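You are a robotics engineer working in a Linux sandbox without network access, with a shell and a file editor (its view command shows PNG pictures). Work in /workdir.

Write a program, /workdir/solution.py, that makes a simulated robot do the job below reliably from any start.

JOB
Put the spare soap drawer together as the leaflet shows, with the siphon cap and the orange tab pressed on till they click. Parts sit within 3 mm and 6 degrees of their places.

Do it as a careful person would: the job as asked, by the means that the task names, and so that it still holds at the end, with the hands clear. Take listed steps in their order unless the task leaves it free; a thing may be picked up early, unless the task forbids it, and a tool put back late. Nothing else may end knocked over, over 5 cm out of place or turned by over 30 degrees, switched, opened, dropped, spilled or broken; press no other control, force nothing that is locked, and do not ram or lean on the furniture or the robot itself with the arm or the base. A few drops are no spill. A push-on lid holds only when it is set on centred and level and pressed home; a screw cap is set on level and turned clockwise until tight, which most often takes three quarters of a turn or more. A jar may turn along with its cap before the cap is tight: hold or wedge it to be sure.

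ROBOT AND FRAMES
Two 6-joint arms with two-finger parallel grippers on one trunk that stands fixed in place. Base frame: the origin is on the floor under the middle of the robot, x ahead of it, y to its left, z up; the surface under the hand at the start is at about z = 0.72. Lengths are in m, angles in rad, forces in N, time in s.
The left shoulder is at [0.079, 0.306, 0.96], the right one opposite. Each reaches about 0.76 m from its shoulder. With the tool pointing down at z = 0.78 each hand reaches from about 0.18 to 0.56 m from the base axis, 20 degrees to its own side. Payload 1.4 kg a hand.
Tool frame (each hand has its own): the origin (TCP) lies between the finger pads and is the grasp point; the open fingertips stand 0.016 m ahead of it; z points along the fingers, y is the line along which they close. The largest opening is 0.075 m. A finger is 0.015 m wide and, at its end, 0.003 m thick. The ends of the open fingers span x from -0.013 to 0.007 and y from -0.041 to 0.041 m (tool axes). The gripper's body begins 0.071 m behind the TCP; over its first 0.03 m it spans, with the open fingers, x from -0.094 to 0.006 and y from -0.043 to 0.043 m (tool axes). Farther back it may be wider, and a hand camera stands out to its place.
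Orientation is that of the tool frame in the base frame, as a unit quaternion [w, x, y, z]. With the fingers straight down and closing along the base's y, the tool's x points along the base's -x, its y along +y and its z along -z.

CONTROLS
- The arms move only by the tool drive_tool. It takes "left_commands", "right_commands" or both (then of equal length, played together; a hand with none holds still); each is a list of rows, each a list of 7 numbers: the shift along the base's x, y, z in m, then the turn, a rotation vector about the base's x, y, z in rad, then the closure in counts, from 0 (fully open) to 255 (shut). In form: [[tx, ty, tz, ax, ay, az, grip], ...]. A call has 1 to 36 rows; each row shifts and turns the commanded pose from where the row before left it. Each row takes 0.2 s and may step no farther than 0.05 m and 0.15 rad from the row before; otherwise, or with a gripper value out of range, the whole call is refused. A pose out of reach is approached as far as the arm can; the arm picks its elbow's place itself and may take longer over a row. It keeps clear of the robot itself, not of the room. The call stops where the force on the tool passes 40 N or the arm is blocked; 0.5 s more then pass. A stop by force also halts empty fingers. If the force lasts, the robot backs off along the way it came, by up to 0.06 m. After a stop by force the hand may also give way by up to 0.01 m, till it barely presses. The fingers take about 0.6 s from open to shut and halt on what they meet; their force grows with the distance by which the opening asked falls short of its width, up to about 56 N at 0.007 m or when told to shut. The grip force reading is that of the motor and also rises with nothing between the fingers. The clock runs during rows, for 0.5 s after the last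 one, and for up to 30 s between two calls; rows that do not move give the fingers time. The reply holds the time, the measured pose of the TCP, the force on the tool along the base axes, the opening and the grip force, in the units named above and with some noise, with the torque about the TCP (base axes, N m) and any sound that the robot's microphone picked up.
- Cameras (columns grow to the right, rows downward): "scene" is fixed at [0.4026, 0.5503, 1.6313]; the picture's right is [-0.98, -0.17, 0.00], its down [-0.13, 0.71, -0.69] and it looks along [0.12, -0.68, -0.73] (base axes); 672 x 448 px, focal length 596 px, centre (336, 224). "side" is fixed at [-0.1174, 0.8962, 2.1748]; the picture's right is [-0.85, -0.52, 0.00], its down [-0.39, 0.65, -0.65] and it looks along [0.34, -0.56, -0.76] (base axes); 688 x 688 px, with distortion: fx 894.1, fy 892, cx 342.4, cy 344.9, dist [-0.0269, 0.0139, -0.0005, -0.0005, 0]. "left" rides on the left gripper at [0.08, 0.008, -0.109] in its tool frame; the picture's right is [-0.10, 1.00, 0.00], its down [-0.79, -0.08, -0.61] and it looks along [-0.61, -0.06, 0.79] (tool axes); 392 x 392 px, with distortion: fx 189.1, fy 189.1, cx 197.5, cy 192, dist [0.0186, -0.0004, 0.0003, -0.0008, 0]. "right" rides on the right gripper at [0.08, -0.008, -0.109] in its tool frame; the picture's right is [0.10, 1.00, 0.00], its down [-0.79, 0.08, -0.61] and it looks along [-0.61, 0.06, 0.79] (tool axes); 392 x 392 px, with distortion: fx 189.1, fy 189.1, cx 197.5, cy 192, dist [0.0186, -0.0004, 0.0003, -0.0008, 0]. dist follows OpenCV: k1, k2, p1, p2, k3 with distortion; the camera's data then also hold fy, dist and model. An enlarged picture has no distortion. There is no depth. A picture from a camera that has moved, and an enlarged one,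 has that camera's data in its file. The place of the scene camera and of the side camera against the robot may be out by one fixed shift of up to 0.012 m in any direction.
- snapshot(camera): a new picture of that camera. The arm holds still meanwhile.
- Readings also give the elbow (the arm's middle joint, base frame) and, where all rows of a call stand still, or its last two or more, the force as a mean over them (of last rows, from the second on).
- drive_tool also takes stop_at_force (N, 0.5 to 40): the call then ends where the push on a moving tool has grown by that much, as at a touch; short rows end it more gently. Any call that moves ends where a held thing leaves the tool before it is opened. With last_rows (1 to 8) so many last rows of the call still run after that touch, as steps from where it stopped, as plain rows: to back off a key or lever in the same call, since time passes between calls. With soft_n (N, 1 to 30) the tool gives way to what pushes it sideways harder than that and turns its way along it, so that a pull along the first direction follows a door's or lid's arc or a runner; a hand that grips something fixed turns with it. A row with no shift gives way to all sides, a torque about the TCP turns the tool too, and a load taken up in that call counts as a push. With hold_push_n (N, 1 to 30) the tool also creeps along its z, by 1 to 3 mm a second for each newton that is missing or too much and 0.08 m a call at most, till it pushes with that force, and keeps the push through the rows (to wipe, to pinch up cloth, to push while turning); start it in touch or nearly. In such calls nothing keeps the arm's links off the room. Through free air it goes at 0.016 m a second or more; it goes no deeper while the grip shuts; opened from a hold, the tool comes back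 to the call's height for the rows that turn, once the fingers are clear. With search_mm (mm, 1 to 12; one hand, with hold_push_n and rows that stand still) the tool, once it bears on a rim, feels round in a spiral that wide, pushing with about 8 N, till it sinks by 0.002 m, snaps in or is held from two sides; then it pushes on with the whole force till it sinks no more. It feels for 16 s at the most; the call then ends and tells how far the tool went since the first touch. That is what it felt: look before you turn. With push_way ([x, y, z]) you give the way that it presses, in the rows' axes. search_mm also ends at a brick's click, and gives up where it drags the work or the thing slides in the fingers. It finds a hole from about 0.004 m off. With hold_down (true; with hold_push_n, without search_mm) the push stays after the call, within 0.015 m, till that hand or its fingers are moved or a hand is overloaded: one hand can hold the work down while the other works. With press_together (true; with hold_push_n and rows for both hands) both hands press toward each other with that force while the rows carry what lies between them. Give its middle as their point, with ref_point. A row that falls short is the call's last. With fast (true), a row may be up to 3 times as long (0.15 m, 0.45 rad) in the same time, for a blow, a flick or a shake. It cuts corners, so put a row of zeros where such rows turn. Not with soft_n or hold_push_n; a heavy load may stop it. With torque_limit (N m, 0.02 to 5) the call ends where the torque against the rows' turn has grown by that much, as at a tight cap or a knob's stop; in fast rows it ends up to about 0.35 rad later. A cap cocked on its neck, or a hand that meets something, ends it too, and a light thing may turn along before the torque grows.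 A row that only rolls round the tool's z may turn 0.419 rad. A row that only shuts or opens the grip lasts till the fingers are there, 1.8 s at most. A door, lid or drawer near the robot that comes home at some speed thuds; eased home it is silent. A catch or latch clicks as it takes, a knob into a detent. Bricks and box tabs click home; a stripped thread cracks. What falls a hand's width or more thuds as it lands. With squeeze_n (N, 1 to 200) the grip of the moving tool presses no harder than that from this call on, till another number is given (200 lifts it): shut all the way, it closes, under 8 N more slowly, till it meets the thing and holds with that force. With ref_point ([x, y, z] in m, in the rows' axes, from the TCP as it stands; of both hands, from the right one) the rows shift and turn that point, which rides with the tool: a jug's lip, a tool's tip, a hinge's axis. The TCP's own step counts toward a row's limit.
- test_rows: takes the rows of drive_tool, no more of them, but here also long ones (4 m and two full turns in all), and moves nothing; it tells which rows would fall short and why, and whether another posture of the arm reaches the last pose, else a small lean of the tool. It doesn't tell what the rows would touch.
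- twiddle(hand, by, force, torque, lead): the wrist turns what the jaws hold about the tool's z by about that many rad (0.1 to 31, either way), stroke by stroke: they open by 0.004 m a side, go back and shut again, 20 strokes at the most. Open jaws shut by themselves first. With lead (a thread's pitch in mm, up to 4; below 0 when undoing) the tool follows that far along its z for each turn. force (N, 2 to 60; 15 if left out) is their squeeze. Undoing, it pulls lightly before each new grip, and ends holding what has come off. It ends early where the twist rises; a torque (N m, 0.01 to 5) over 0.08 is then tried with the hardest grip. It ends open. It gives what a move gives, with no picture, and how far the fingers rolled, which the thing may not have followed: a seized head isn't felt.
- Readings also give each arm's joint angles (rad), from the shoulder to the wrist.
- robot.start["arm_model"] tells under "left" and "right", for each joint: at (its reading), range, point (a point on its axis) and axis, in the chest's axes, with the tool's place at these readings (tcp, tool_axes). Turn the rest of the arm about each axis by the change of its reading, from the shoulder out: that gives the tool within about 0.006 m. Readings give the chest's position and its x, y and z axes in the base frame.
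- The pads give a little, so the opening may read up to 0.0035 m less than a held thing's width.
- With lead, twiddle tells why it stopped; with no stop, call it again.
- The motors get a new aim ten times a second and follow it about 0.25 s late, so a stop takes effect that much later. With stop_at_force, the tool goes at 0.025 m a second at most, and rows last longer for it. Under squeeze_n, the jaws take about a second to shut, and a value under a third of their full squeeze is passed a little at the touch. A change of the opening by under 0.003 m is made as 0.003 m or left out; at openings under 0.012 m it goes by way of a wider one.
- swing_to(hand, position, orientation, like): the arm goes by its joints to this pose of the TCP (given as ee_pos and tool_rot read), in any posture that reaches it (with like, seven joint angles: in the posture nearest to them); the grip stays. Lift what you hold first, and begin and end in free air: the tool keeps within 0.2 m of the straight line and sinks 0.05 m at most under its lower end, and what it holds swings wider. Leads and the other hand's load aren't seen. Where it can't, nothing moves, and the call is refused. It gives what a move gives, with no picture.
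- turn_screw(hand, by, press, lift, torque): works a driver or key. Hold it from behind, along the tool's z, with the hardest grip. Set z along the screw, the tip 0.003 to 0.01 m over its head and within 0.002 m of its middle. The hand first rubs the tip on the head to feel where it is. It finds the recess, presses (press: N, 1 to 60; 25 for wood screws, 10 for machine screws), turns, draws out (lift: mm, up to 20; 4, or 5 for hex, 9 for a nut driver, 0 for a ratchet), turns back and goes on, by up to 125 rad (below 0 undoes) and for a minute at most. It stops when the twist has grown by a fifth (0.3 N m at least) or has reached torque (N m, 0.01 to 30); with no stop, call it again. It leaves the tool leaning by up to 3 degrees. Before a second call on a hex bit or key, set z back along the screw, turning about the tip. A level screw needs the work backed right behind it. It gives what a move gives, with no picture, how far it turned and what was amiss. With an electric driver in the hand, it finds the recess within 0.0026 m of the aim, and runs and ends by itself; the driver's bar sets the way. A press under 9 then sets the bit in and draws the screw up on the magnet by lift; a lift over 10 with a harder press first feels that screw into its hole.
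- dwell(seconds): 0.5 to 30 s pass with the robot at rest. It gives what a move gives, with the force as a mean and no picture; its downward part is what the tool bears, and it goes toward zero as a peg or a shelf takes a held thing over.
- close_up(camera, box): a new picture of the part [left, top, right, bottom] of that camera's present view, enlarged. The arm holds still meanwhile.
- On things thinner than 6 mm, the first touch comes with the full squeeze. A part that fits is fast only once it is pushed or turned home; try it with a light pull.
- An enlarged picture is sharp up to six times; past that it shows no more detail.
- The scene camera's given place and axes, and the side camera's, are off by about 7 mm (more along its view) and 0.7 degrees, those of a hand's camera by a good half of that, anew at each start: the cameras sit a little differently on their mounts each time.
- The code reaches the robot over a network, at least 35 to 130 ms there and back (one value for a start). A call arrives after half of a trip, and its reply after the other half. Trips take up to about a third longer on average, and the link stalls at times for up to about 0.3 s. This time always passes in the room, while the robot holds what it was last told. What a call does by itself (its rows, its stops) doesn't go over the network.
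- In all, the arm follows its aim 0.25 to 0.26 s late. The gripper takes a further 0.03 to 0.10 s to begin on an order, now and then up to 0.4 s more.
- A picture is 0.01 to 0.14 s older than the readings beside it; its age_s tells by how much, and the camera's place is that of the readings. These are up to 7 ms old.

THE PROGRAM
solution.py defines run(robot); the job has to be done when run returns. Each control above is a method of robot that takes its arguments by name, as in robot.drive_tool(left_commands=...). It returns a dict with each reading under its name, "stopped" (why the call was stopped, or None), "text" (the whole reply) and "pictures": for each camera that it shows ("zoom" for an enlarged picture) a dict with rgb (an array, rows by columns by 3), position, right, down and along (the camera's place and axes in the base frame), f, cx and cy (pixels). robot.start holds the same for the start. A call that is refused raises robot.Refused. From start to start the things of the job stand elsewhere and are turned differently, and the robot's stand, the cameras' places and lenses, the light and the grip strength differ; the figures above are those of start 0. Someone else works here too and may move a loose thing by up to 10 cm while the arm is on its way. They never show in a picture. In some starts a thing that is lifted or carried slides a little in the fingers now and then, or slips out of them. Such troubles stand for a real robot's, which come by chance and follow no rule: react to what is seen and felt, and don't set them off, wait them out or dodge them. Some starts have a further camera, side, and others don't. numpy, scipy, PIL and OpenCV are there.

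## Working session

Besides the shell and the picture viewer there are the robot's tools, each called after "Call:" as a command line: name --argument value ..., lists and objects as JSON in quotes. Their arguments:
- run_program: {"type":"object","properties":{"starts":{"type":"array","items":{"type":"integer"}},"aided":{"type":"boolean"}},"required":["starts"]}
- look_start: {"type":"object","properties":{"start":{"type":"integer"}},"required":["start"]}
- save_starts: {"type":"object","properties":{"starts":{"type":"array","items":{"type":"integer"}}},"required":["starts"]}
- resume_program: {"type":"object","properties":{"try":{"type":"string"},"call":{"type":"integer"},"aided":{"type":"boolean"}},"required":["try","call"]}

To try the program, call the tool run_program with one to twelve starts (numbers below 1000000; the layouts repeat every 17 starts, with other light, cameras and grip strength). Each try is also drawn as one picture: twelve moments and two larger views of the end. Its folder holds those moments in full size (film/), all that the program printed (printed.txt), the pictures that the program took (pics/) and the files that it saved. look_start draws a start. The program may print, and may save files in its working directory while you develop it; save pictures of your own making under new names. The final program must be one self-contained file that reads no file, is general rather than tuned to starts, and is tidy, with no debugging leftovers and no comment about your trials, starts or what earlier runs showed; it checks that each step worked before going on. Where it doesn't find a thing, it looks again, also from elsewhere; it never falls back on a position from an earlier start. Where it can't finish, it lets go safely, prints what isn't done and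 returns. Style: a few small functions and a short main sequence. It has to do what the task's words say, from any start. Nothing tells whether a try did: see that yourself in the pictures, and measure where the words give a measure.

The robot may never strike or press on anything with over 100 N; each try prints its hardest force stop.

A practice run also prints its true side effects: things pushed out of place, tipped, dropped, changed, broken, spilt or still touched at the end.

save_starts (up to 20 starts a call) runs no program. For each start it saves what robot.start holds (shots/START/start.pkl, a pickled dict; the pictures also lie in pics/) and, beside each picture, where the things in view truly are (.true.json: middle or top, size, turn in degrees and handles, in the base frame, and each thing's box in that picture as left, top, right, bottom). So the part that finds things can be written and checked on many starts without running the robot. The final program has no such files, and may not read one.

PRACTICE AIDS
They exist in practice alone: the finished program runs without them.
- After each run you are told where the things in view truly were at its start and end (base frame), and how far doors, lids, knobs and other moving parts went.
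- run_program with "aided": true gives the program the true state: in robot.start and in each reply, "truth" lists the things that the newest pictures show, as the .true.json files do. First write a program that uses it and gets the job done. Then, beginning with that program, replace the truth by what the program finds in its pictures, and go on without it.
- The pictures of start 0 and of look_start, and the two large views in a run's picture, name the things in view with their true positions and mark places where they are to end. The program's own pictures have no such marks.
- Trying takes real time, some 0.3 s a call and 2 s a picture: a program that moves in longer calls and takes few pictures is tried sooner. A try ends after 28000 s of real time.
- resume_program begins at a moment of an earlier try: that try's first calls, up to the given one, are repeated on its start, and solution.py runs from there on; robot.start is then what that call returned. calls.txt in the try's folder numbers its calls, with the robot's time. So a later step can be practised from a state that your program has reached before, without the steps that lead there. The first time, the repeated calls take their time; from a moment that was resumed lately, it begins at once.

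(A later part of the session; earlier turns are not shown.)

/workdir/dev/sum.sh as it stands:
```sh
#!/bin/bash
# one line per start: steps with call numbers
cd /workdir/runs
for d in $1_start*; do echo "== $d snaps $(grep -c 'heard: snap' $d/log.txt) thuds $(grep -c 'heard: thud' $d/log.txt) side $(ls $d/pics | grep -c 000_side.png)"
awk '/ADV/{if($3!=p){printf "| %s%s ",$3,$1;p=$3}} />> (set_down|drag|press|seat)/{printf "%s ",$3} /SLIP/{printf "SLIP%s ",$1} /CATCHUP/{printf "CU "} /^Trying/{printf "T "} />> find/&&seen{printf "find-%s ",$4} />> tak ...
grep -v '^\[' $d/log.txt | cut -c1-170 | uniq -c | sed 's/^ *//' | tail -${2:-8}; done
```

Call:
run_program --starts '[400,401,402,403,404,405,406,407,408,409,410,411]'

```text
start 400: the program ran to its end; ended at 1167 s after 539 calls; force stops 0; side effects: none; picture: runs/041_start400/film.png
truly, at the start (base frame, m): liquid gate middle [0.415, 0.258, 0.759], turned -3.0 degrees; powder sieve middle [0.448, 0.173, 0.76], turned -42.0 degrees; softener cup middle [0.551, -0.233, 0.757], turned 119.0 degrees; softener grid middle [0.431, -0.285, 0.74], turned 100.0 degrees; drawer front panel middle [0.542, 0.272, 0.763], turned 69.0 degrees; siphon cap middle [0.537, 0.137, 0.737], turned -109.0 degrees; release tab middle [0.399, -0.014, 0.736], turned 179.0 degrees; soap drawer board middle [0.512, 0.032, 0.732], turned -93.0 degrees; soap drawer body middle [0.572, 0.029, 0.758], turned -93.0 degrees
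truly, at the end (base frame, m): liquid gate middle [0.594, 0.077, 0.763], turned 87.0 degrees; powder sieve middle [0.635, -0.03, 0.764], turned -94.0 degrees; softener cup middle [0.541, 0.024, 0.761], turned -93.0 degrees; softener grid middle [0.541, 0.024, 0.795], turned 87.0 degrees; drawer front panel middle [0.479, 0.035, 0.765], turned -93.0 degrees; release tab middle [0.633, 0.019, 0.786], turned -93.0 degrees

start 401: the program ran to its end; ended at 1023 s after 487 calls; force stops 0; side effects: none; picture: runs/041_start401/film.png
truly, at the start (base frame, m): liquid gate middle [0.389, 0.216, 0.759], turned -10.0 degrees; powder sieve middle [0.367, 0.314, 0.76], turned -63.0 degrees; softener cup middle [0.453, -0.217, 0.757], turned 62.0 degrees; softener grid middle [0.277, -0.425, 0.737], turned 71.0 degrees; drawer front panel middle [0.522, 0.282, 0.763], turned 100.0 degrees; siphon cap middle [0.379, 0.109, 0.737], turned -59.0 degrees; release tab middle [0.346, -0.13, 0.736], turned 139.0 degrees; soap drawer board middle [0.461, -0.019, 0.732], turned -100.0 degrees; soap drawer body middle [0.52, -0.029, 0.758], turned -100.0 degrees
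truly, at the end (base frame, m): liquid gate middle [0.547, 0.017, 0.763], turned 80.0 degrees; powder sieve middle [0.575, -0.094, 0.764], turned -100.0 degrees; softener cup middle [0.489, -0.03, 0.761], turned -100.0 degrees; softener grid middle [0.488, -0.03, 0.795], turned -100.0 degrees; drawer front panel middle [0.428, -0.012, 0.765], turned -100.0 degrees; release tab middle [0.579, -0.045, 0.786], turned 80.0 degrees

start 402: the program ran to its end; ended at 1079 s after 526 calls; force stops 0; side effects: none; picture: runs/041_start402/film.png
truly, at the start (base frame, m): liquid gate middle [0.506, 0.093, 0.759], turned -13.0 degrees; powder sieve middle [0.704, 0.108, 0.76], turned 55.0 degrees; softener cup middle [0.507, -0.324, 0.757], turned -96.0 degrees; softener grid middle [0.416, -0.424, 0.74], turned -68.0 degrees; drawer front panel middle [0.64, 0.099, 0.763], turned -104.0 degrees; siphon cap middle [0.454, -0.121, 0.737], turned -128.0 degrees; release tab middle [0.531, -0.443, 0.736], turned -124.0 degrees
truly, at the end (base frame, m): liquid gate middle [0.651, -0.117, 0.763], turned -103.0 degrees; powder sieve middle [0.672, -0.23, 0.764], turned 76.0 degrees; softener cup middle [0.589, -0.16, 0.761], turned -103.0 degrees; softener grid middle [0.589, -0.16, 0.795], turned -103.0 degrees; drawer front panel middle [0.529, -0.139, 0.765], turned -103.0 degrees; siphon cap middle [0.605, -0.164, 0.762], turned -127.0 degrees; release tab middle [0.679, -0.181, 0.786], turned -103.0 degrees

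start 403: the program ran to its end; ended at 1607 s after 698 calls; force stops 0; side effects: none; picture: runs/041_start403/film.png
truly, at the start (base frame, m): liquid gate middle [0.366, 0.251, 0.759], turned 3.0 degrees; powder sieve middle [0.327, 0.352, 0.76], turned -144.0 degrees; softener cup middle [0.542, -0.142, 0.757], turned 76.0 degrees; softener grid middle [0.524, -0.31, 0.74], turned -162.0 degrees; drawer front panel middle [0.51, 0.352, 0.763], turned 106.0 degrees; siphon cap middle [0.359, -0.04, 0.737], turned 93.0 degrees; release tab middle [0.31, 0.057, 0.734], turned 91.0 degrees; soap drawer board middle [0.487, 0.037, 0.732], turned -87.0 degrees; soap drawer body middle [0.547, 0.04, 0.758], turned -87.0 degrees
truly, at the end (base frame, m): liquid gate middle [0.563, 0.091, 0.763], turned -87.0 degrees; powder sieve middle [0.615, -0.012, 0.764], turned -87.0 degrees; softener cup middle [0.516, 0.032, 0.761], turned -87.0 degrees; softener grid middle [0.516, 0.032, 0.795], turned -87.0 degrees; drawer front panel middle [0.453, 0.036, 0.765], turned -87.0 degrees; release tab middle [0.608, 0.037, 0.786], turned 93.0 degrees

start 404: the program ran to its end; ended at 1243 s after 602 calls; force stops 0; side effects: none; picture: runs/041_start404/film.png
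truly, at the start (base frame, m): liquid gate middle [0.519, 0.142, 0.759], turned -12.0 degrees; powder sieve middle [0.503, 0.013, 0.76], turned -113.0 degrees; softener cup middle [0.472, -0.232, 0.757], turned -175.0 degrees; softener grid middle [0.511, -0.457, 0.74], turned 92.0 degrees; drawer front panel middle [0.554, 0.298, 0.763], turned 18.0 degrees; siphon cap middle [0.551, 0.053, 0.737], turned 162.0 degrees; release tab middle [0.426, -0.076, 0.736], turned -98.0 degrees; soap drawer board middle [0.582, -0.096, 0.732], turned -102.0 degrees
truly, at the end (base frame, m): liquid gate middle [0.67, -0.064, 0.763], turned -102.0 degrees; powder sieve middle [0.694, -0.177, 0.764], turned -102.0 degrees; softener cup middle [0.61, -0.109, 0.761], turned -102.0 degrees; softener grid middle [0.609, -0.109, 0.795], turned 78.0 degrees; drawer front panel middle [0.549, -0.088, 0.765], turned -102.0 degrees; release tab middle [0.7, -0.127, 0.786], turned -102.0 degrees

start 405: the program ran to its end; ended at 1986 s after 747 calls; force stops 0; side effects: none; picture: runs/041_start405/film.png
truly, at the start (base frame, m): liquid gate middle [0.497, 0.073, 0.759], turned -4.0 degrees; powder sieve middle [0.455, -0.045, 0.76], turned 117.0 degrees; softener cup middle [0.577, -0.447, 0.757], turned -98.0 degrees; softener grid middle [0.594, -0.378, 0.74], turned 86.0 degrees; drawer front panel middle [0.517, 0.219, 0.763], turned -165.0 degrees; siphon cap middle [0.628, -0.323, 0.737], turned 24.0 degrees; release tab middle [0.399, -0.372, 0.734], turned -124.0 degrees
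truly, at the end (base frame, m): liquid gate middle [0.675, -0.109, 0.763], turned -94.0 degrees; powder sieve middle [0.715, -0.218, 0.764], turned 86.0 degrees; softener cup middle [0.622, -0.162, 0.761], turned -94.0 degrees; softener grid middle [0.622, -0.162, 0.795], turned 87.0 degrees; drawer front panel middle [0.559, -0.152, 0.765], turned -94.0 degrees; release tab middle [0.713, -0.168, 0.786], turned -94.0 degrees

start 406: the program ran to its end; ended at 1130 s after 542 calls; force stops 0; side effects: none; picture: runs/041_start406/film.png
truly, at the start (base frame, m): liquid gate middle [0.308, 0.25, 0.759], turned 12.0 degrees; powder sieve middle [0.347, 0.425, 0.76], turned 23.0 degrees; softener cup middle [0.387, -0.076, 0.757], turned 8.0 degrees; softener grid middle [0.572, -0.168, 0.74], turned -172.0 degrees; drawer front panel middle [0.484, 0.267, 0.763], turned 87.0 degrees; siphon cap middle [0.408, -0.185, 0.737], turned 36.0 degrees; release tab middle [0.509, -0.076, 0.736], turned -75.0 degrees; soap drawer board middle [0.46, 0.057, 0.732], turned -78.0 degrees; soap drawer body middle [0.519, 0.069, 0.758], turned -78.0 degrees
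truly, at the end (base frame, m): liquid gate middle [0.528, 0.122, 0.763], turned -78.0 degrees; powder sieve middle [0.595, 0.028, 0.764], turned -78.0 degrees; softener cup middle [0.491, 0.057, 0.761], turned -78.0 degrees; softener grid middle [0.491, 0.057, 0.795], turned 102.0 degrees; drawer front panel middle [0.428, 0.05, 0.765], turned -78.0 degrees; release tab middle [0.58, 0.076, 0.786], turned -78.0 degrees; soap drawer board middle [0.46, 0.057, 0.732], turned -78.0 degrees

start 407: the program ran to its end; ended at 981 s after 464 calls; force stops 0; side effects: none; picture: runs/041_start407/film.png
truly, at the start (base frame, m): liquid gate middle [0.383, 0.269, 0.759], turned -4.0 degrees; powder sieve middle [0.41, 0.351, 0.76], turned -56.0 degrees; softener cup middle [0.502, -0.182, 0.757], turned -17.0 degrees; softener grid middle [0.389, -0.347, 0.737], turned 155.0 degrees; drawer front panel middle [0.435, 0.207, 0.763], turned 173.0 degrees; siphon cap middle [0.393, -0.076, 0.737], turned 5.0 degrees; release tab middle [0.292, -0.062, 0.734], turned 90.0 degrees; soap drawer board middle [0.477, 0.042, 0.732], turned -94.0 degrees; soap drawer body middle [0.537, 0.038, 0.758], turned -94.0 degrees
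truly, at the end (base frame, m): liquid gate middle [0.56, 0.085, 0.763], turned 86.0 degrees; powder sieve middle [0.598, -0.023, 0.764], turned -94.0 degrees; softener cup middle [0.506, 0.033, 0.761], turned -94.0 degrees; softener grid middle [0.506, 0.033, 0.795], turned -94.0 degrees; drawer front panel middle [0.444, 0.044, 0.765], turned -94.0 degrees; release tab middle [0.598, 0.026, 0.786], turned 86.0 degrees; soap drawer board middle [0.477, 0.042, 0.732], turned -94.0 degrees

start 408: the program ran to its end; ended at 1174 s after 562 calls; force stops 0; side effects: none; picture: runs/041_start408/film.png
truly, at the start (base frame, m): liquid gate middle [0.496, 0.041, 0.759], turned -13.0 degrees; powder sieve middle [0.622, 0.008, 0.76], turned -51.0 degrees; softener cup middle [0.536, -0.501, 0.757], turned -158.0 degrees; softener grid middle [0.398, -0.499, 0.74], turned 130.0 degrees; drawer front panel middle [0.671, 0.129, 0.763], turned 162.0 degrees; siphon cap middle [0.548, -0.398, 0.737], turned 24.0 degrees; release tab middle [0.505, -0.331, 0.736], turned -41.0 degrees
truly, at the end (base frame, m): liquid gate middle [0.643, -0.168, 0.763], turned -103.0 degrees; powder sieve middle [0.665, -0.281, 0.764], turned -103.0 degrees; softener cup middle [0.583, -0.212, 0.761], turned -103.0 degrees; softener grid middle [0.582, -0.212, 0.795], turned 77.0 degrees; drawer front panel middle [0.522, -0.192, 0.765], turned -103.0 degrees; release tab middle [0.672, -0.232, 0.786], turned -103.0 degrees; soap drawer board middle [0.555, -0.198, 0.732], turned -103.0 degrees

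start 409: the program ran to its end; ended at 1590 s after 725 calls; force stops 1, the hardest at 40 N; side effects: none; picture: runs/041_start409/film.png
truly, at the start (base frame, m): liquid gate middle [0.495, 0.229, 0.759], turned 5.0 degrees; powder sieve middle [0.592, 0.152, 0.76], turned -20.0 degrees; softener cup middle [0.523, -0.101, 0.757], turned -70.0 degrees; softener grid middle [0.544, -0.372, 0.74], turned -125.0 degrees; drawer front panel middle [0.479, 0.118, 0.763], turned -69.0 degrees; siphon cap middle [0.446, -0.013, 0.733], turned 133.0 degrees; release tab middle [0.508, -0.282, 0.736], turned -140.0 degrees; soap drawer board middle [0.625, 0.02, 0.732], turned -85.0 degrees
truly, at the end (base frame, m): liquid gate middle [0.692, 0.078, 0.764], turned 94.0 degrees; powder sieve middle [0.746, -0.024, 0.765], turned -86.0 degrees; softener cup middle [0.646, 0.018, 0.762], turned -86.0 degrees; softener grid middle [0.647, 0.018, 0.796], turned -86.0 degrees; drawer front panel middle [0.583, 0.021, 0.767], turned -86.0 degrees; release tab middle [0.738, 0.025, 0.786], turned -86.0 degrees

start 410: the program ran to its end; ended at 1220 s after 573 calls; force stops 0; side effects: none; picture: runs/041_start410/film.png
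truly, at the start (base frame, m): liquid gate middle [0.456, 0.194, 0.759], turned -11.0 degrees; powder sieve middle [0.657, 0.25, 0.76], turned 99.0 degrees; softener cup middle [0.528, -0.263, 0.757], turned -5.0 degrees; softener grid middle [0.38, -0.42, 0.74], turned -88.0 degrees; drawer front panel middle [0.616, 0.077, 0.763], turned -176.0 degrees; siphon cap middle [0.467, -0.193, 0.737], turned 63.0 degrees; release tab middle [0.335, -0.158, 0.736], turned 93.0 degrees
truly, at the end (base frame, m): liquid gate middle [0.609, -0.01, 0.763], turned -101.0 degrees; powder sieve middle [0.635, -0.122, 0.764], turned 79.0 degrees; softener cup middle [0.55, -0.056, 0.761], turned -101.0 degrees; softener grid middle [0.55, -0.056, 0.795], turned -101.0 degrees; drawer front panel middle [0.488, -0.037, 0.765], turned -101.0 degrees; release tab middle [0.639, -0.073, 0.786], turned 79.0 degrees

start 411: the program ran to its end; ended at 1175 s after 458 calls; force stops 0; side effects: none; picture: runs/041_start411/film.png
truly, at the start (base frame, m): liquid gate middle [0.34, 0.218, 0.759], turned 3.0 degrees; powder sieve middle [0.275, 0.325, 0.76], turned -174.0 degrees; softener cup middle [0.429, -0.156, 0.757], turned 32.0 degrees; softener grid middle [0.323, -0.338, 0.736], turned 96.0 degrees; drawer front panel middle [0.471, 0.258, 0.763], turned 78.0 degrees; siphon cap middle [0.44, -0.368, 0.737], turned 20.0 degrees; release tab middle [0.33, -0.089, 0.736], turned 159.0 degrees; soap drawer board middle [0.46, 0.004, 0.732], turned -87.0 degrees; soap drawer body middle [0.52, 0.007, 0.758], turned -87.0 degrees
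truly, at the end (base frame, m): liquid gate middle [0.537, 0.057, 0.763], turned -87.0 degrees; powder sieve middle [0.589, -0.046, 0.764], turned 93.0 degrees; softener cup middle [0.429, -0.156, 0.757], turned 32.0 degrees; softener grid middle [0.323, -0.338, 0.736], turned 96.0 degrees; drawer front panel middle [0.471, 0.258, 0.763], turned 78.0 degrees; siphon cap middle [0.439, -0.365, 0.737], turned 101.0 degrees; release tab middle [0.33, -0.089, 0.736], turned 159.0 degrees
```

```bash
cd /workdir; dev/sum.sh 041
```

```text
== 041_start400 snaps 2 thuds 0 side 1
| gate[36] seat | sieve[110] seat | cup[165] set_down seat | cap[248] set_down set_down seat press | grid[377] seat | tab[420] seat press | panel[491] seat 
1 real 2283 s, cpu 282, 539 calls, 337 MB
== 041_start401 snaps 2 thuds 0 side 1
| gate[35] seat | sieve[110] seat | cup[164] set_down seat | cap[249] seat press | grid[321] seat | tab[366] seat press | panel[436] seat 
1 real 2162 s, cpu 290, 487 calls, 332 MB
== 041_start402 snaps 2 thuds 0 side 1
| gate[36] seat | sieve[109] set_down set_down seat | cup[215] seat CU | cap[260] seat press | grid[331] seat | tab[373] seat press | panel[456] seat 
1 real 2191 s, cpu 270, 526 calls, 334 MB
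== 041_start403 snaps 2 thuds 0 side 1
| gate[36] seat CU | sieve[107] seat | cup[143] set_down CU seat | cap[214] set_down seat T set_down set_down seat press press CU | grid[528] seat | tab[569] set_down seat press | panel[655] seat 
1 Trying again: the cap does not go in.
1 real 3075 s, cpu 313, 698 calls, 335 MB
== 041_start404 snaps 2 thuds 0 side 1
| gate[35] seat | sieve[114] seat | cup[191] seat | cap[253] set_down seat press | grid[354] seat | tab[399] seat press | panel[508] seat CU CU 
1 real 2474 s, cpu 293, 602 calls, 334 MB
== 041_start405 snaps 2 thuds 0 side 1
| gate[35] seat | sieve[112] seat | cup[154] seat | cap[218] set_down seat press | grid[324] seat | tab[381] seat press | panel[473] T find-panel T find-panel T find-panel T find-panel find-panel T T find-panel seat CU 
1 Trying again: the panel is not where it was.
2 Trying again: no hand gets the panel to its place.
1 Trying again: the fingers did not close on the panel as planned.
1 Trying again: something was moved meanwhile.
1 Trying again: no hand gets the panel to its place.
1 real 3941 s, cpu 931, 747 calls, 354 MB
== 041_start406 snaps 2 thuds 0 side 1
| gate[35] seat | sieve[110] seat CU | cup[188] seat CU CU | cap[235] seat press | grid[340] seat CU | tab[393] CU seat press | panel[485] seat 
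1 real 2229 s, cpu 278, 542 calls, 336 MB
== 041_start407 snaps 2 thuds 0 side 1
| gate[35] seat | sieve[112] seat | cup[158] seat | cap[204] seat press CU | grid[274] seat | tab[314] set_down seat press CU | panel[415] seat 
1 real 1948 s, cpu 255, 464 calls, 335 MB
== 041_start408 snaps 2 thuds 0 side 1
| gate[35] seat | sieve[111] CU seat | cup[163] seat | cap[205] set_down seat press | grid[322] seat CU | tab[376] seat CU press | panel[447] set_down seat 
1 real 2344 s, cpu 290, 562 calls, 339 MB
== 041_start409 snaps 2 thuds 0 side 1
| gate[35] drag find-drawer seat | sieve[148] set_down find-cup drag find-drawer set_down CU seat CU CU | cup[311] seat | cap[356] set_down seat press | grid[448] seat SLIP[464] T find-grid seat | tab[513] seat SLIP[529] T find-tab seat press | panel[615] drag find-drawer seat 
2 Trying again: the part slipped out of the fingers.
1 real 3083 s, cpu 391, 725 calls, 339 MB
== 041_start410 snaps 2 thuds 0 side 1
| gate[34] seat CU | sieve[146] T find-sieve set_down seat | cup[245] seat CU | cap[304] set_down seat press CU | grid[405] seat | tab[448] seat press | panel[518] seat 
1 Trying again: the sieve is not where it was.
1 real 2434 s, cpu 304, 573 calls, 334 MB
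== 041_start411 snaps 0 thuds 0 side 1
| gate[36] seat | sieve[169] set_down seat | cup[250] find-grid find-grid T find-grid T find-grid T find-grid T find-grid 
4 Trying again: something was moved meanwhile.
1 Stopped: something was moved meanwhile. Not done: cup, cap, grid, tab, panel
1 real 2741 s, cpu 774, 458 calls, 354 MB
```

```bash
cd /workdir && cat dev/lg.sh; grep -E "grid" runs/041_start411/log.txt | grep -vE "examine_tumbled|examine search" | cut -c1-150 | head -60
```

```text
#!/bin/bash
# usage: lg.sh run [level] ; level 0 = outline, 1 = + LOAD/line_up, 2 = everything but fits
f=/workdir/runs/$1/log.txt
case ${2:-0} in
0) grep -v -E "#[0-9]+ |learn|^\[[0-9]+\]   |LOAD|HELD|LOC|>> (find|plan_step|check_seat|let_go)" $f;;
1) grep -v -E "#[0-9]+ |learn|  glide|  grip|  sink_to|>> (find|plan_step|check_seat)" $f;;
2) grep -v -E "#[0-9]+ |learn" $f;;
3) cat $f;;
esac | awk -v a=${3:-0} -v b=${4:-99999} '{if(match($0,/^\[[0-9]+\]/)) n=substr($0,2,RLENGTH-2)+0; if(n>=a&&n<=b) print}' | sed -e 's/  */ /g' | cut -c1-190
[38] >> find grid
[65] << find grid [ 334.16 -214.03    7.21] 3.1
[116] #194 has_left fit grid 0.62 783 [ 0.2 -0.1  0.  -0.1 -0.   0.2]
[171] #250 has_left fit grid 0.63 783 [ 0.2 -0.1  0.  -0.2 -0.   0.1]
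[176] #257 has_left fit grid 0.64 783 [ 0.2 -0.1 -0.  -0.1 -0.   0.2]
[189] #268 has_left fit grid 0.64 783 [ 0.1 -0.1  0.1 -0.1 -0.   0.2]
[202] #276 has_left fit grid 0.65 778 [ 0.3  0.   0.  -0.1 -0.   0.4]
[207] #282 has_left fit grid 0.64 778 [ 0.2 -0.  -0.1 -0.1  0.   0.2]
[252] #323 has_left fit grid 0.45 385 [ 0.3 -0.4  0.2 -0.1 -0.   0. ]
[253] >> find grid
[280] << find grid [ 334.19 -214.15    7.24] 3.0
[284] #404 has_left fit grid 0.47 385 [ 0.3 -0.3  0.1 -0.1 -0.1  0.1]
[285] >> find grid
[314] << find grid [ 334.23 -214.18    7.2 ] -177.0
[316] #534 has_left fit grid 0.64 778 [ 0.3  0.  -0.  -0.1 -0.   0.4]
[322] #543 has_left fit grid 0.46 384 [ 0.2 -0.3  0.1 -0.1 -0.  -0.1]
[323] >> find grid
[352] << find grid [ 334.22 -214.17    7.21] -177.0
[354] #673 has_left fit grid 0.64 778 [ 0.2  0.  -0.  -0.1 -0.   0.3]
[358] #681 has_left fit grid 0.46 384 [ 0.3 -0.3  0.1 -0.1 -0.  -0. ]
[359] >> find grid
[386] << find grid [ 334.11 -214.13    7.25] 2.9
[388] #764 has_left fit grid 0.64 778 [ 0.3 -0.  -0.  -0.1 -0.   0.4]
[394] #773 has_left fit grid 0.47 385 [ 0.3 -0.3  0.2 -0.1 -0.   0.1]
[395] >> find grid
[422] << find grid [ 334.16 -214.15    7.2 ] 3.0
[424] #856 has_left fit grid 0.64 778 [ 0.3 -0.  -0.  -0.1 -0.   0.5]
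[430] #865 has_left fit grid 0.48 385 [ 0.3 -0.3  0.2 -0.1 -0.   0. ]
[431] >> find grid
[458] << find grid [ 334.12 -214.14    7.24] 2.9
Stopped: something was moved meanwhile. Not done: cup, cap, grid, tab, panel
```

```bash
cd /workdir && dev/lg.sh 041_start411 3 250 282 | grep -v tumbled | cut -c1-120 | head -50; cat dev/show2.py; python3 dev/show2.py 041_start411 323 324 325 k=0.8
```

```text
[250] #320 check_seat fit sieve 0.80 390 [ 0.1 -0.3 -0.4 0.2 0.1 -0.1]
[250] #321 check_seat fit sieve 0.80 390 [ 0.3 -0.4 0.1 0.2 0.1 -0.1]
[250] << check_seat sieve MISFIT [ 0.4 -0.5 0.1 0. -0. -0.2]
[250] ADV cup t=1392
[252] #322 has_left fit body 0.82 2092 [-0. 0. 0.1 0.1 0.1 -0. ]
[252] #323 has_left fit grid 0.45 385 [ 0.3 -0.4 0.2 -0.1 -0. 0. ]
[253] #324 examine search grid 0.59 383 [-0.4 -0.8 0.7 -0.2 -0.9 6.3]
[253] #325 has_left fit tab 0.94 112 [ 0. -0.3 0.2 0. 0. -0.4]
[253] #326 has_left fit panel 0.83 902 [ 0.1 0.2 -0. 0.2 -0.1 0. ]
[253] >> find grid
[258] #327 examine search grid 0.67 781 [ 3.7 -1.3 -3.4 5.2 -0.3 9.5]
[258] #328 examine search grid 0.27 815 [-6.9 12.5 -0.3 -1.2 -5.4 13.2]
[260] #329 examine search grid 0.66 799 [ 4.7 -17.4 -3.3 5. -0.3 9.4]
[262] #330 examine search grid 0.35 778 [-5.6 13.2 0.6 -0.1 -2.6 9.6]
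[264] #331 examine search grid 0.36 783 [ 1.3 0.5 -0.2 2.7 -1.8 5.6]
[266] #332 examine search grid 0.33 778 [-0.8 2. -1.5 -2.4 0.2 14.1]
[266] #333 examine search grid 0.30 795 [-3.4 17.7 -0.2 -0.5 -3.7 14.9]
[268] #334 examine search grid 0.46 593 [ 2.7 1.3 -1.7 3.2 1.7 -5.2]
[268] #335 examine search grid 0.46 593 [ 2.7 1.3 -1.7 3.2 1.7 -5.2]
[268] #336 examine search grid 0.29 577 [-8.3 5. -0.1 -1.1 -0.6 -1.1]
[268] #337 examine search grid 0.29 577 [-11.1 2.6 -1.1 1. 5.1 -6.8]
[270] #338 examine search grid 0.29 470 [-4. 1.6 0.7 -4.9 2.1 -7.8]
[270] #339 examine search grid 0.30 463 [-3.2 1.8 0.2 -4.9 2.6 -8. ]
[270] #340 examine search grid 0.27 550 [-5.8 7.5 0. -5.1 4.6 -6.4]
[270] #341 examine search grid 0.27 554 [-5.9 7.5 0. -5.1 4.6 -6.4]
[272] #342 examine search grid 0.41 600 [ 0.7 -3.1 1.1 0.2 2.3 -8.6]
[272] #343 examine search grid 0.41 600 [ 0.7 -3.1 1.1 0.2 2.3 -8.6]
[272] #344 examine search grid 0.33 614 [ 5. -1.1 -0. 2.4 5.8 -7. ]
[272] #345 examine search grid 0.33 614 [ 2.3 -1.1 -0.1 2.5 5.6 -7.1]
[274] #346 examine search grid 0.26 669 [-19.8 2. 0.9 -5.2 -2.6 -8.9]
[274] #347 examine search grid 0.26 669 [-19.8 2. 0.9 -5.2 -2.6 -8.9]
[276] #348 examine search grid 0.31 562 [ 2.7 -13.6 -0.9 -7.3 0.2 -11. ]
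[276] #349 examine search grid 0.31 562 [ 2.7 -13.6 -0.9 -7.3 0.2 -11. ]
[278] #350 examine search grid 0.29 493 [-0.4 0.5 0.1 -2.8 1.4 -4.6]
[278] #351 examine search grid 0.29 493 [-0.4 0.5 0.1 -2.8 1.4 -4.6]
[280] << find grid [ 334.19 -214.15 7.24] 3.0
[280] >> check_heading cup
[281] #401 examine search cup 0.91 386 [ 0.4 -0.2 -0.5 -0. -0.1 5.9]
[281] #402 examine search cup 0.88 386 [ 0.6 -0.3 -0.7 -0.1 -0.1 6. ]
[281] >> plan_step cup
[281] << plan_step right tilt 18 w 48.8 cost 2.5 None q [0.33 0.71 1.64 0.89 0.32 1.78]
[281] >> take
import sys,cv2,numpy as np,glob
k=1;W=1600;ims=[];d=None
for a in sys.argv[1:]:
    if a.startswith('k='): k=float(a[2:])
    elif '_start' in a: d='/workdir/runs/'+a
    else: ims.append(cv2.imread('%s/f%03d.jpg'%(d,int(a))) if a.isdigit() else cv2.imread(glob.glob(d+'/'+a)[0]))
ims=[cv2.resize(i,None,fx=k,fy=k,interpolation=cv2.INTER_AREA if k<1 else cv2.INTER_CUBIC) for i in ims]
W=max(W,max(i.shape[1] for i in ims));rows=[[]]
for i in ims:
    if sum(j.shape[1] for j in rows[-1])+i.shape[1]>W: rows.append([])
    rows[-1].append(i)
R=[np.hstack([np.pad(i,((0,max(j.shape[0] for j in r)-i.shape[0]),(0,0),(0,0))) for i in r]) for r in rows];W=max(r.shape[1] for r in R)
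cv2.imwrite('/workdir/m1.png',np.vstack([np.pad(r,((0,0),(0,W-r.shape[1]),(0,0))) for r in R]))
```

View /workdir/m1.png

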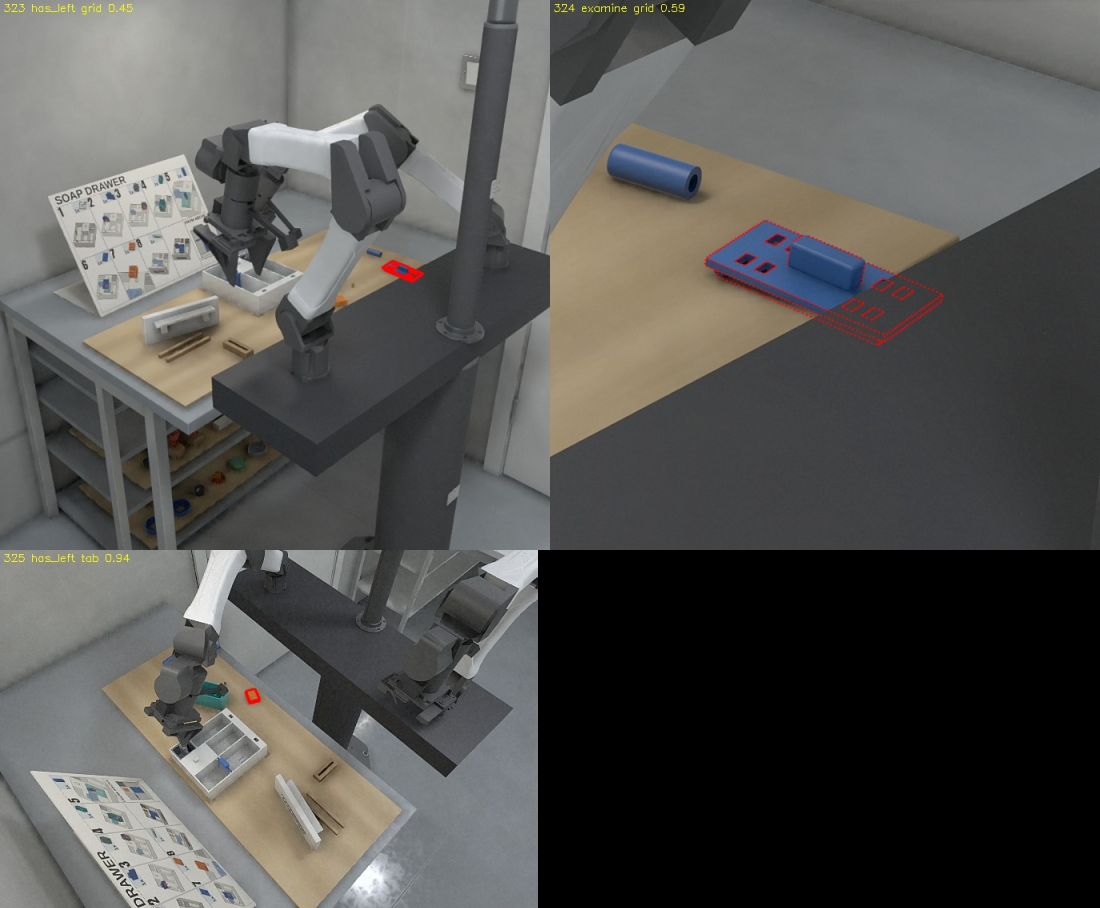

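```bash
cd /workdir && cat src/3_vision.py; grep -n "def links" -A16 src/5_arm.py
```

```text
# ---------------------------------------------------------------- pictures

class View:
    """A picture, its camera's pose in the world, and the (shape, pose) pairs that may hide things."""

    def __init__(self, picture, pose, screens=(), scale=1.0):
        self.picture, self.pose, self.screens = picture, pose, list(screens)
        rgb = cv2.resize(picture["rgb"].astype(np.float32), None, fx=scale, fy=scale,
                         interpolation=cv2.INTER_AREA)
        self.image = cv2.GaussianBlur(rgb + 12, (0, 0), 0.7)
        self.size = np.array(self.image.shape[1::-1])
        self.focal = scale * np.array([picture["f"], picture.get("fy", picture["f"])])
        self.centre = scale * np.array([picture["cx"], picture["cy"]])
        self.lens = picture.get("dist", np.zeros(5))
        self.maps = {}

    def scaled(self, scale):
        return View(self.picture, self.pose, self.screens, min(1.0, scale))

    def project(self, points):
        local = moved(inv(self.pose), np.atleast_2d(points))
        x, y = (local[:, :2] / local[:, 2:].clip(1)).clip(-2, 2).T
        k1, k2, p1, p2, k3 = self.lens
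        r2 = x * x + y * y
        radial = 1 + r2 * (k1 + r2 * (k2 + r2 * k3))
        return self.centre + self.focal * np.c_[x * radial + 2 * p1 * x * y + p2 * (r2 + 2 * x * x),
                                                y * radial + 2 * p2 * x * y + p1 * (r2 + 2 * y * y)]

    def shows(self, points, margin=4):
        pixels = self.project(points)
        return ((pixels > margin) & (pixels < self.size - margin)).all(1)

    def zoom_at(self, point):
        """Pixels per mm at a point."""
        return self.focal[0] / max(100.0, moved(inv(self.pose), point)[2])

    def clear(self, points, shape):
        """Which points are in the picture and not hidden by any other shape."""
        free = self.shows(points)
        for screen, pose in self.screens:
            if screen is not shape:
                back = inv(pose)
                free[free] = ~screen.hides(moved(back, points[free]), moved(back, self.pose[:3, 3]))
        return free

    def edges_near(self, pixels, normals, sigma):
        """Offset along each normal to the likeliest edge, and that edge's contrast."""
        steps = np.arange(-int(2.5 * sigma) - 2, int(2.5 * sigma) + 2.01, 0.5)
        line = pixels[:, None] + steps[:, None] * normals[:, None] - 0.5
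        along = normals[:, None, ::-1] * [-1, 1]
        profile = np.mean([cv2.remap(self.image, (line + k * along).astype(np.float32), None,
                                     cv2.INTER_LINEAR, borderMode=cv2.BORDER_REPLICATE)
                           for k in range(-2, 3)], 0)
        rise = profile[:, 2:] - profile[:, :-2]
        slope = np.sqrt(rise.mean(2) ** 2 + 9 * rise.var(2))
        before, here, after = slope[:, :-2], slope[:, 1:-1], slope[:, 2:]
        contrast = here / profile[:, 2:-2].mean(2) * ((here > before) & (here >= after))
        best = (np.sqrt(contrast) * np.exp(-0.5 * (steps[2:-2] / sigma) ** 2)).argmax(1)
        pick = np.arange(len(pixels)), best
        fine = (before - after)[pick] / ((before - 2 * here + after)[pick] - 1e-9)
        return steps[2:-2][best] + 0.25 * fine.clip(-1, 1), contrast[pick]

    def edge_maps(self):
        """Edge strength for eight directions."""
        if "edges" not in self.maps:
            log = cv2.GaussianBlur(np.log(self.image), (0, 0), 0.6)
            dx, dy = cv2.Sobel(log, -1, 1, 0) / 8, cv2.Sobel(log, -1, 0, 1) / 8
            slopes = np.array([norm(dx * np.cos(a) + dy * np.sin(a), axis=2)
                               for a in np.arange(8) * np.pi / 8], np.float32)
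            pure = (slopes - 1.5 * np.roll(slopes, 4, 0)).clip(0)
            self.maps["edges"] = np.array([cv2.GaussianBlur(m / (m + 0.04), (0, 0), 1.0) for m in pure])
        return self.maps["edges"]


def reported_pose(picture):
    return frame(1000 * np.array(picture["position"]), picture["right"], picture["down"], picture["along"])


def seen_edges(view, shape, pose):
    """The shape's edge points that the view should show, and their normals in the picture."""
    points, ways, _ = shape.outline(moved(inv(pose), view.pose[:3, 3]))
    spots = moved(pose, points)
    run = view.project(moved(pose, points + ways)) - view.project(spots)
    keep = view.clear(spots, shape) & (norm(run, axis=1) > 0.25 * view.zoom_at(moved(pose, shape.middle)))
    return points[keep], unit(run[keep, ::-1] * [1, -1])


Fit = namedtuple("Fit", "pose score count")
Sighting = namedtuple("Sighting", "view shape pose sign", defaults=[1])


def twisted(centre, twist):
    """The motion that a twist about a frame's origin and axes stands for."""
    return centre @ nudged(np.eye(4), twist) @ inv(centre)


def adjust(sightings, centre, spread, reach, motion=np.eye(4)):
    """Finds the motion that pulls the shapes' edges onto those in the pictures, from up to twice `reach` off.

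    Shapes with a sign of -1 move the other way; `spread` tells how large the twist about `centre` may well be.
    """
    stiffness, found = np.diag(1 / np.square(spread)), Fit(motion, 0.0, 0)
    twist = gap(np.eye(4), inv(centre) @ motion @ centre)
    for sigma in np.r_[np.geomspace(reach, 0.3, 3 + int(2 * np.log2(reach / 0.3))), 0.3]:
        matches = [m for m in (match(sighting, centre, twist, sigma) for sighting in sightings) if m]
        for _ in range(3 * bool(matches)):
            miss, slopes, trust = map(np.concatenate, zip(*(m(twist) for m in matches)))
            pull = slopes.T * 0.3 * trust / (1 + 4 * miss ** 2)
            twist = twist - np.linalg.solve(pull @ slopes + stiffness, pull @ miss + stiffness @ twist)
            found = Fit(twisted(centre, twist), np.mean(trust * (abs(miss) < 1)), len(miss))
    return found


def match(sighting, centre, twist, sigma):
    """Pairs edge points with picture edges; gives a function of the twist: misses, slopes, trust."""
    view, shape, start, sign = sighting
    pose = twisted(centre, sign * twist) @ start
    points, normals = seen_edges(view, shape, pose)
    if len(points) < 8:
        return None
    sigma = max(1.0, sigma * view.zoom_at(moved(pose, shape.middle)))
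    pixels = view.project(moved(pose, points))
    offsets, contrast = view.edges_near(pixels, normals, sigma)

    def misses(trial):
        motion = twisted(centre, sign * trial)
        spots = moved(motion @ start, points)
        at = [((view.project(spots + step) - pixels) * normals).sum(1) for step in (0, *centre[:3, :3].T / 100)]
        push = 100 * (np.transpose(at[1:]) - at[0][:, None])
        slopes = np.c_[push, np.cross((spots - (motion @ centre)[:3, 3]) @ centre[:3, :3], push)]
        return (at[0] - offsets) / sigma, sign * slopes / sigma, contrast / (contrast + 0.02)
    return misses


def fit(shape, pose, views, reach, spread):
    """The pose nearby in which the shape best suits the views."""
    found = adjust([Sighting(view, shape, pose) for view in views], shift(*moved(pose, shape.middle)), spread, reach)
    return found._replace(pose=found.pose @ pose)


def crispness(view, shape, pose):
    """How much more contrast than mere grain lies right under the shape's edges."""
    points, normals = seen_edges(view, shape, pose)
    offsets, contrast = view.edges_near(view.project(moved(pose, points)), normals, 1.5)
    return np.sum(contrast.clip(0, 0.2) * (abs(offsets) < 1.5) - 0.04)


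def slide(view, shape, pose, radius, way, by_colour=False):
    """Slides the outline over the picture: "level", "across" the sight or "round" the camera; gives score and pose."""
    eye, middle = view.pose[:3, 3], moved(pose, shape.middle)
    points, ways, inner = shape.outline(moved(inv(pose), eye), len(shape.points) // 300 + 1)
    reach = int(radius * view.zoom_at(middle)) + 1
    pixels = view.project(moved(pose, points))
    run = view.project(moved(pose, points + ways)) - pixels
    bins = np.round(np.arctan2(run[:, 0], -run[:, 1]) * 8 / np.pi).astype(int) % 8
    scores = windows(view, "edges", bins, pixels, reach)
    if by_colour:
        scores = scores * windows(view, shape, 0, view.project(moved(pose, inner[::3])), reach)
    row, column = np.unravel_index(scores.argmax(), scores.shape)
    place, target = middle, view.project(middle)[0] + [column - reach, row - reach]
    plane = AXES[:2] if way == "level" and unit(eye - middle)[2] > 0.3 else view.pose[:3, :2].T
    for _ in range(3):
        here, *beside = view.project([place, *(place + plane)])
        place = place + np.linalg.lstsq(np.transpose(beside - here), target - here)[0] @ plane
    swing = twisted(shift(*eye), np.r_[0, 0, 0, np.cross(unit(middle - eye), unit(place - eye))])
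    return scores.max(), (swing if way == "round" else shift(*(place - middle))) @ pose


def windows(view, kind, layers, pixels, reach):
    """The mean of the square neighbourhoods of the given pixels in the maps of "edges" or of a shape's colour."""
    rim = 64 * (reach // 32 + 1)
    if (kind, rim) not in view.maps:
        maps = view.edge_maps() if kind == "edges" else colour_map(view, kind)[None]
        view.maps[kind, rim] = np.pad(maps, ((0, 0), (rim, rim), (rim, rim)))
    x, y = (pixels.clip(-reach - 1, view.size + reach) + rim - reach).astype(int).T
    return sliding_window_view(view.maps[kind, rim], (2 * reach + 1,) * 2, (1, 2))[layers, y, x].mean(0)


def ranked(trials):
    return sorted(trials, key=lambda trial: -trial[0])


def evidence(found):
    return found.count * (found.score - 0.45)


def spun(shape, pose, angle):
    """The pose turned about the most upright of the shape's own axes, through its middle."""
    axis = AXES[abs(pose[2, :3]).argmax()]
    return pose @ shift(*shape.middle) @ turn(axis, angle) @ shift(*-shape.middle)


def refine(shape, pose, views, spread):
    """Fits from the pose and from a wall's thickness beside it, since parallel edges look alike."""
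    best = fit(shape, pose, views, 2.0, spread)
    for _ in range(3 * (best.score < 0.82)):
        starts = [shift(*step) @ best.pose for step in 2.5 * np.vstack([AXES, -AXES])]
        rival = max((fit(shape, start, views, 1.2, spread) for start in starts), key=evidence)
        if rival.score < best.score + 0.02:
            break
        best = rival
    return best


def search(shape, guesses, views, radius, spread, way="level", tries=4):
    """Slides each guess over the first view, fits the most promising to all views and gives the best."""
    first, likeliest = views[0], guesses[len(guesses) // 2]
    coarse = first.scaled(0.9 / first.zoom_at(moved(likeliest, shape.middle)))
    trials = ranked(slide(coarse, shape, guess, radius, way) for guess in guesses)
    starts = [likeliest] + [pose for _, pose in trials[:tries]]
    best = max((fit(shape, pose, views, np.clip(shape.size / 50, 2.0, 4.5), spread) for pose in starts), key=evidence)
    return refine(shape, best.pose, views, spread)


def along_sight(view, shape, pose, depths, rolls=(0,)):
    """The pose at other depths along the line of sight and rolled about it."""
    middle = moved(pose, shape.middle)
    sight = unit(middle - view.pose[:3, 3])
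    return [shift(*(middle + depth * sight)) @ turn(sight, roll * DEG) @ shift(*-middle) @ pose
            for depth in depths for roll in rolls]


TINTS = {"blue": (-0.33, 0.43, 0.36), "teal": (-0.52, -0.04, 0.36),
         "orange": (0.55, -0.64, 0.36), "plain": (0.01, -0.02, 0.22)}


def colour_map(view, shape):
    """How well each pixel fits a shape's tint (log red/green, log blue/green, tolerance); known things count less."""
    red, green, blue = np.log(view.image).transpose(2, 0, 1)
    u, v, tolerance = TINTS[shape.colour]
    distance = np.hypot((red - green).clip(-0.6, 0.6) - u, (blue - green).clip(-0.7, 0.55) - v)
    unknown, weight = np.ones_like(distance), 0.4 if shape.colour == "plain" else 0.2
    alike = [(other, pose) for other, pose in view.screens if other.colour == shape.colour and other is not shape]
    for corners in (moved(pose, solid.corners) for other, pose in alike for solid in other.solids):
        if moved(inv(view.pose), corners)[:, 2].min() > 5:
            cv2.fillConvexPoly(unknown, cv2.convexHull(view.project(corners).astype(np.int32)), weight)
    return unknown * np.exp(-(distance / tolerance) ** 4)
114:    def links(self):
115-        poses = [*(self.base @ np.array(link_poses(self.joints + self.offsets)[:3])), self.tool()]
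116-        return [*zip(LINKS, [*poses, self.camera()]), (fingers(round(self.opening)), self.tool())]
117-
118-    def hull(self):
119-        """Points on the outside of the hand and of what it holds, in the tool frame."""
120-        load = [moved(self.held, self.part.shape.points[::4])] if self.part else []
121-        return np.vstack([hand_hull(round(self.opening), self.side)] + load)
122-
123-    def solve(self, poses):
124-        return inverse(inv(self.base) @ poses @ inv(self.flange)) - self.offsets
125-
126-    def leeway(self, poses):
127-        """How far each joint would stay from its limits."""
128-        joints = self.solve(poses)
129-        return np.minimum(joints - LOW + self.offsets.clip(None, 0), HIGH - joints - self.offsets.clip(0))
130-
```

```bash
cd /workdir && cat src/2_shapes.py
```

```text
# ---------------------------------------------------------------- shapes

Solid = namedtuple("Solid", "edges planes corners")
SAMPLE_STEP = 2.0


def edge(start, end, face_a, face_b, radius=0.0):
    """Samples of an edge, each: point, direction, normals of its two faces, rounding radius."""
    count = max(1, int(norm(end - start) / SAMPLE_STEP + 0.37))
    points = start + np.outer((np.arange(count) + 0.5) / count, end - start)
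    return np.c_[points, np.tile(np.r_[unit(end - start), face_a, face_b, radius], (count, 1))]


def frustum(low, high, radius=0.0, ends=(True, True)):
    """The solid between two level rectangles, each given as (z, x0, x1, y0, y1)."""
    inset = radius * np.array([[1, 1, -1, 1, -1], [-1, 1, -1, 1, -1]])
    lo, hi = (np.array([[r[i], r[j], r[0]] for i, j in ((2, 4), (1, 4), (1, 3), (2, 3))])
              for r in np.array([low, high], float) + inset)
    sides = unit(np.cross(np.roll(lo, -1, 0) - lo, hi - lo))
    edges = [edge(lo[i], hi[i], sides[i], sides[i - 1], radius) for i in range(4)]
    for ring, face, wanted in zip((lo, hi), (-Z, Z), ends):
        edges += [edge(ring[i], ring[(i + 1) % 4], sides[i], face, radius) for i in range(4) if wanted]
    normals, corners = np.vstack([sides, sides, Z, -Z]), np.vstack([lo, hi])
    planes = np.c_[normals, (corners @ normals.T).max(0) + 0.7 * radius]
    return Solid(np.vstack(edges), planes, corners + radius * np.sign(corners - corners.mean(0)))


def box(x0, x1, y0, y1, z0, z1, radius=0.0):
    return frustum((z0, x0, x1, y0, y1), (z1, x0, x1, y0, y1), radius)


def block(width, depth, z0, z1, radius=0.0, x=0.0, y=0.0):
    return box(x - width / 2, x + width / 2, y - depth / 2, y + depth / 2, z0, z1, radius)


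def wedge(width, depth, z0, z1, flare, x=0.0, y=0.0, ends=(True, True)):
    """A block whose lower end is smaller by flare = (in x, in y) on each side."""
    top = np.array([z1, x - width / 2, x + width / 2, y - depth / 2, y + depth / 2])
    return frustum(top + [z0 - z1, flare[0], -flare[0], flare[1], -flare[1]], top, ends=ends)


def tub(width, depth, z0, z1, wall):
    x, y = (width - wall) / 2, (depth - wall) / 2
    return ([block(wall, depth, z0, z1, x=side * x) for side in (-1, 1)]
            + [block(width - 2 * wall, wall, z0, z1, y=side * y) for side in (-1, 1)])


def rod(radius, z0, z1, x=0.0, y=0.0, rounding=0.0, bore=0.0):
    """An upright cylinder, with a rounded top and a bore from below if asked."""
    angles = np.arange(24) * np.pi / 12
    out, one = np.c_[np.cos(angles), np.sin(angles), 0 * angles], np.ones((24, 1))
    foot, head = np.array([x, y, z0], float), np.array([x, y, z1 - rounding], float)
    edges = [edge(foot, head, a, b, radius) for a in (X, -X) for b in (Y, -Y)]
    rings = [(foot, radius, -Z, 1, 0), (head, radius - rounding, Z, 1, rounding)]
    for centre, size, face, side, soft in rings + [(foot, bore, -Z, -1, 0)] * (bore > 0):
        edges.append(np.c_[centre + size * out, np.cross(Z, out), one * face, side * out, one * soft])
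    normals = np.vstack([out[::3], Z, -Z])
    limits = np.r_[out[::3] @ foot + 0.9 * radius, z1 - 0.3 * rounding, -z0]
    corners = np.vstack([foot + radius * out[::3], head + rounding * Z + radius * out[::3]])
    return Solid(np.vstack(edges), np.c_[normals, limits], corners)


class Shape:
    """A union of convex solids that knows which of its edges show from where."""

    def __init__(self, solids, colour="plain"):
        self.solids, self.colour = solids, colour
        self.planes = np.array([solid.planes for solid in solids])
        self.corners = np.vstack([solid.corners for solid in solids])
        self.middle = (self.corners.min(0) + self.corners.max(0)) / 2
        self.size = norm(np.ptp(self.corners, axis=0))
        edges = np.vstack([solid.edges[~self.buried(solid.edges, k)] for k, solid in enumerate(solids)])
        self.points, self.ways, self.face_a, self.face_b, self.radii = np.split(edges, [3, 6, 9, 12], 1)

    def buried(self, edges, owner):
        """Which edge samples vanish in a joint with another solid."""
        others = np.delete(self.planes, owner, 0)
        a, b = edges[:, 6:9], edges[:, 9:12]
        surface = edges[:, :3] + 0.75 * edges[:, 12:] * (a + b)
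        probes = np.array([surface + 0.05 * way for way in (a - b, b - a, a + b)])
        return (np.einsum("pnk,sfk->pnsf", probes, others[..., :3]) < others[..., 3]).all(3).any((0, 2))

    def hides(self, points, eye):
        at_points = np.tensordot(points, self.planes[..., :3], (1, 2)) - self.planes[..., 3]
        fall = at_points - (self.planes[..., :3] @ eye - self.planes[..., 3]) + 1e-9
        crossing = at_points / fall
        enter, leave = np.where(fall > 0, crossing, 0).max(2), np.where(fall < 0, crossing, 1).min(2)
        return (enter.clip(0) < leave.clip(None, 1)).any(1)

    def outline(self, eye, stride=1):
        """Visible edge points, their directions, and points on the surface just inside them."""
        points, ways, a, b, radii = (v[::stride] for v in (self.points, self.ways, self.face_a,
                                                           self.face_b, self.radii))
        sight, sine = unit(eye - points), radii / norm(eye - points, axis=1, keepdims=True)
        out = unit(np.cross(ways, sight))
        out *= np.where((out * (a + b)).sum(1, keepdims=True) < 0, -1, 1)
        facing_a, facing_b = (a * sight).sum(1), (b * sight).sum(1)
        points = points + radii * (out * np.sqrt(1 - sine.clip(0, 1) ** 2) + sine * sight)
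        shown = np.where(radii[:, 0] > 0, facing_a * facing_b < 0, np.maximum(facing_a, facing_b) > 0.03)
        shown[shown] = ~self.hides((points + 0.2 * (a + b))[shown], eye)
        return points[shown], ways[shown], (points - 2.5 * out)[shown]


def body_solids():
    walls = [(-80, -77, -75, 95), (77, 80, -75, 95), (-77, 77, 92, 95), (-22, -18.5, -75, 92),
             (31.5, 35, -75, 92), (-18.5, 31.5, 16, 92), (35, 77, 38, 41), (-80, 80, -95, -89.3),
             (-80, 80, -80.7, -75), (-80, -56.3, -89.3, -80.7), (-43.7, 43.7, -89.3, -80.7),
             (56.3, 80, -89.3, -80.7)]
    ribs = [block(4, 3, 3, 48, x=x, y=y) for x in (-75, -24) for y in (16.15, 23.85)]
    stub = wedge(8, 14, 50, 58, (-1.25, -1.25), 6.5, 62)
    return [box(*wall, 0.7, 50) for wall in walls] + ribs + [stub, box(-77, 77, -75, 92, 0.7, 3.8)]


def gate_solids():
    return [wedge(53.6, 4, 0, 3, (1.2, 1.2), ends=(True, False)), block(53.6, 4, 3, 47), block(26, 12, 47, 61, 2)]


def sieve_solids():
    return tub(40.8, 49.8, 2.4, 44, 2.3) + [wedge(40.8, 49.8, 0, 2.4, (2.4, 2.4)),
                                            block(36.2, 6, 2.4, 50), block(24, 12, 50, 63, 2)]


def cup_solids():
    return tub(48.8, 89.8, 1.8, 56, 2.8) + [wedge(48.8, 89.8, 0, 1.8, (1.8, 1.8)),
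                                            rod(4, 6, 36, y=16, rounding=1.5), rod(7.6, 1.8, 6, y=16)]


def cap_solids():
    return [rod(8, 0, 41, rounding=2, bore=4.3)]


def grid_solids():
    bars = [block(width, 90, 5.4, 9, x=x) for width, x in ((7, -21), (15, 0), (7, 21))]
    spans = ((-45, -34.5), (-29.5, -24.5), (-19.5, 19.5), (24.5, 29.5), (34.5, 45))
    webs = [box(x - 5, x + 5, y0, y1, 5.4, 9) for x in (-12.5, 12.5) for y0, y1 in spans]
    return bars + webs + [block(12, 32, 7, 22, 2), wedge(42, 83, 0, 5.4, (1, 1))]


def tab_solids():
    return [block(28, 38, 0, 9), block(28, 38, 7, 14, 1.5)]


def panel_solids():
    pegs = [block(12, 8, 30, 48.5, x=x, y=10.6) for x in (-50, 50)]
    tips = [wedge(12, 8, 27, 30, (1.3, 1.3), x, 10.6, (True, False)) for x in (-50, 50)]
    return [box(-90, 90, -14, 0, 0, 68, 3), box(-70, 70, 0, 19.6, 48.5, 53.7)] + pegs + tips


FINGER = np.array([(-55, -95, 6.6, 3.4, 25.1), (-40, -54.8, 6.1, 2.7, 19.5),
                   (-11.7, -28.7, 6.3, 0.7, 7.3), (15.2, -6, 5.6, 0, 3)])


@lru_cache(64)
def fingers(opening):
    """Both fingers in the tool frame. FINGER lists cross sections: z, x0, x1, inner y, outer y."""
    one = FINGER + [0, 0, 0, opening / 2, opening / 2]
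    other = one[:, [0, 1, 2, 4, 3]] * [1, 1, 1, -1, -1]
    return Shape([frustum(f[k], f[k + 1], ends=(False, k == 2)) for f in (one, other) for k in range(3)])
```

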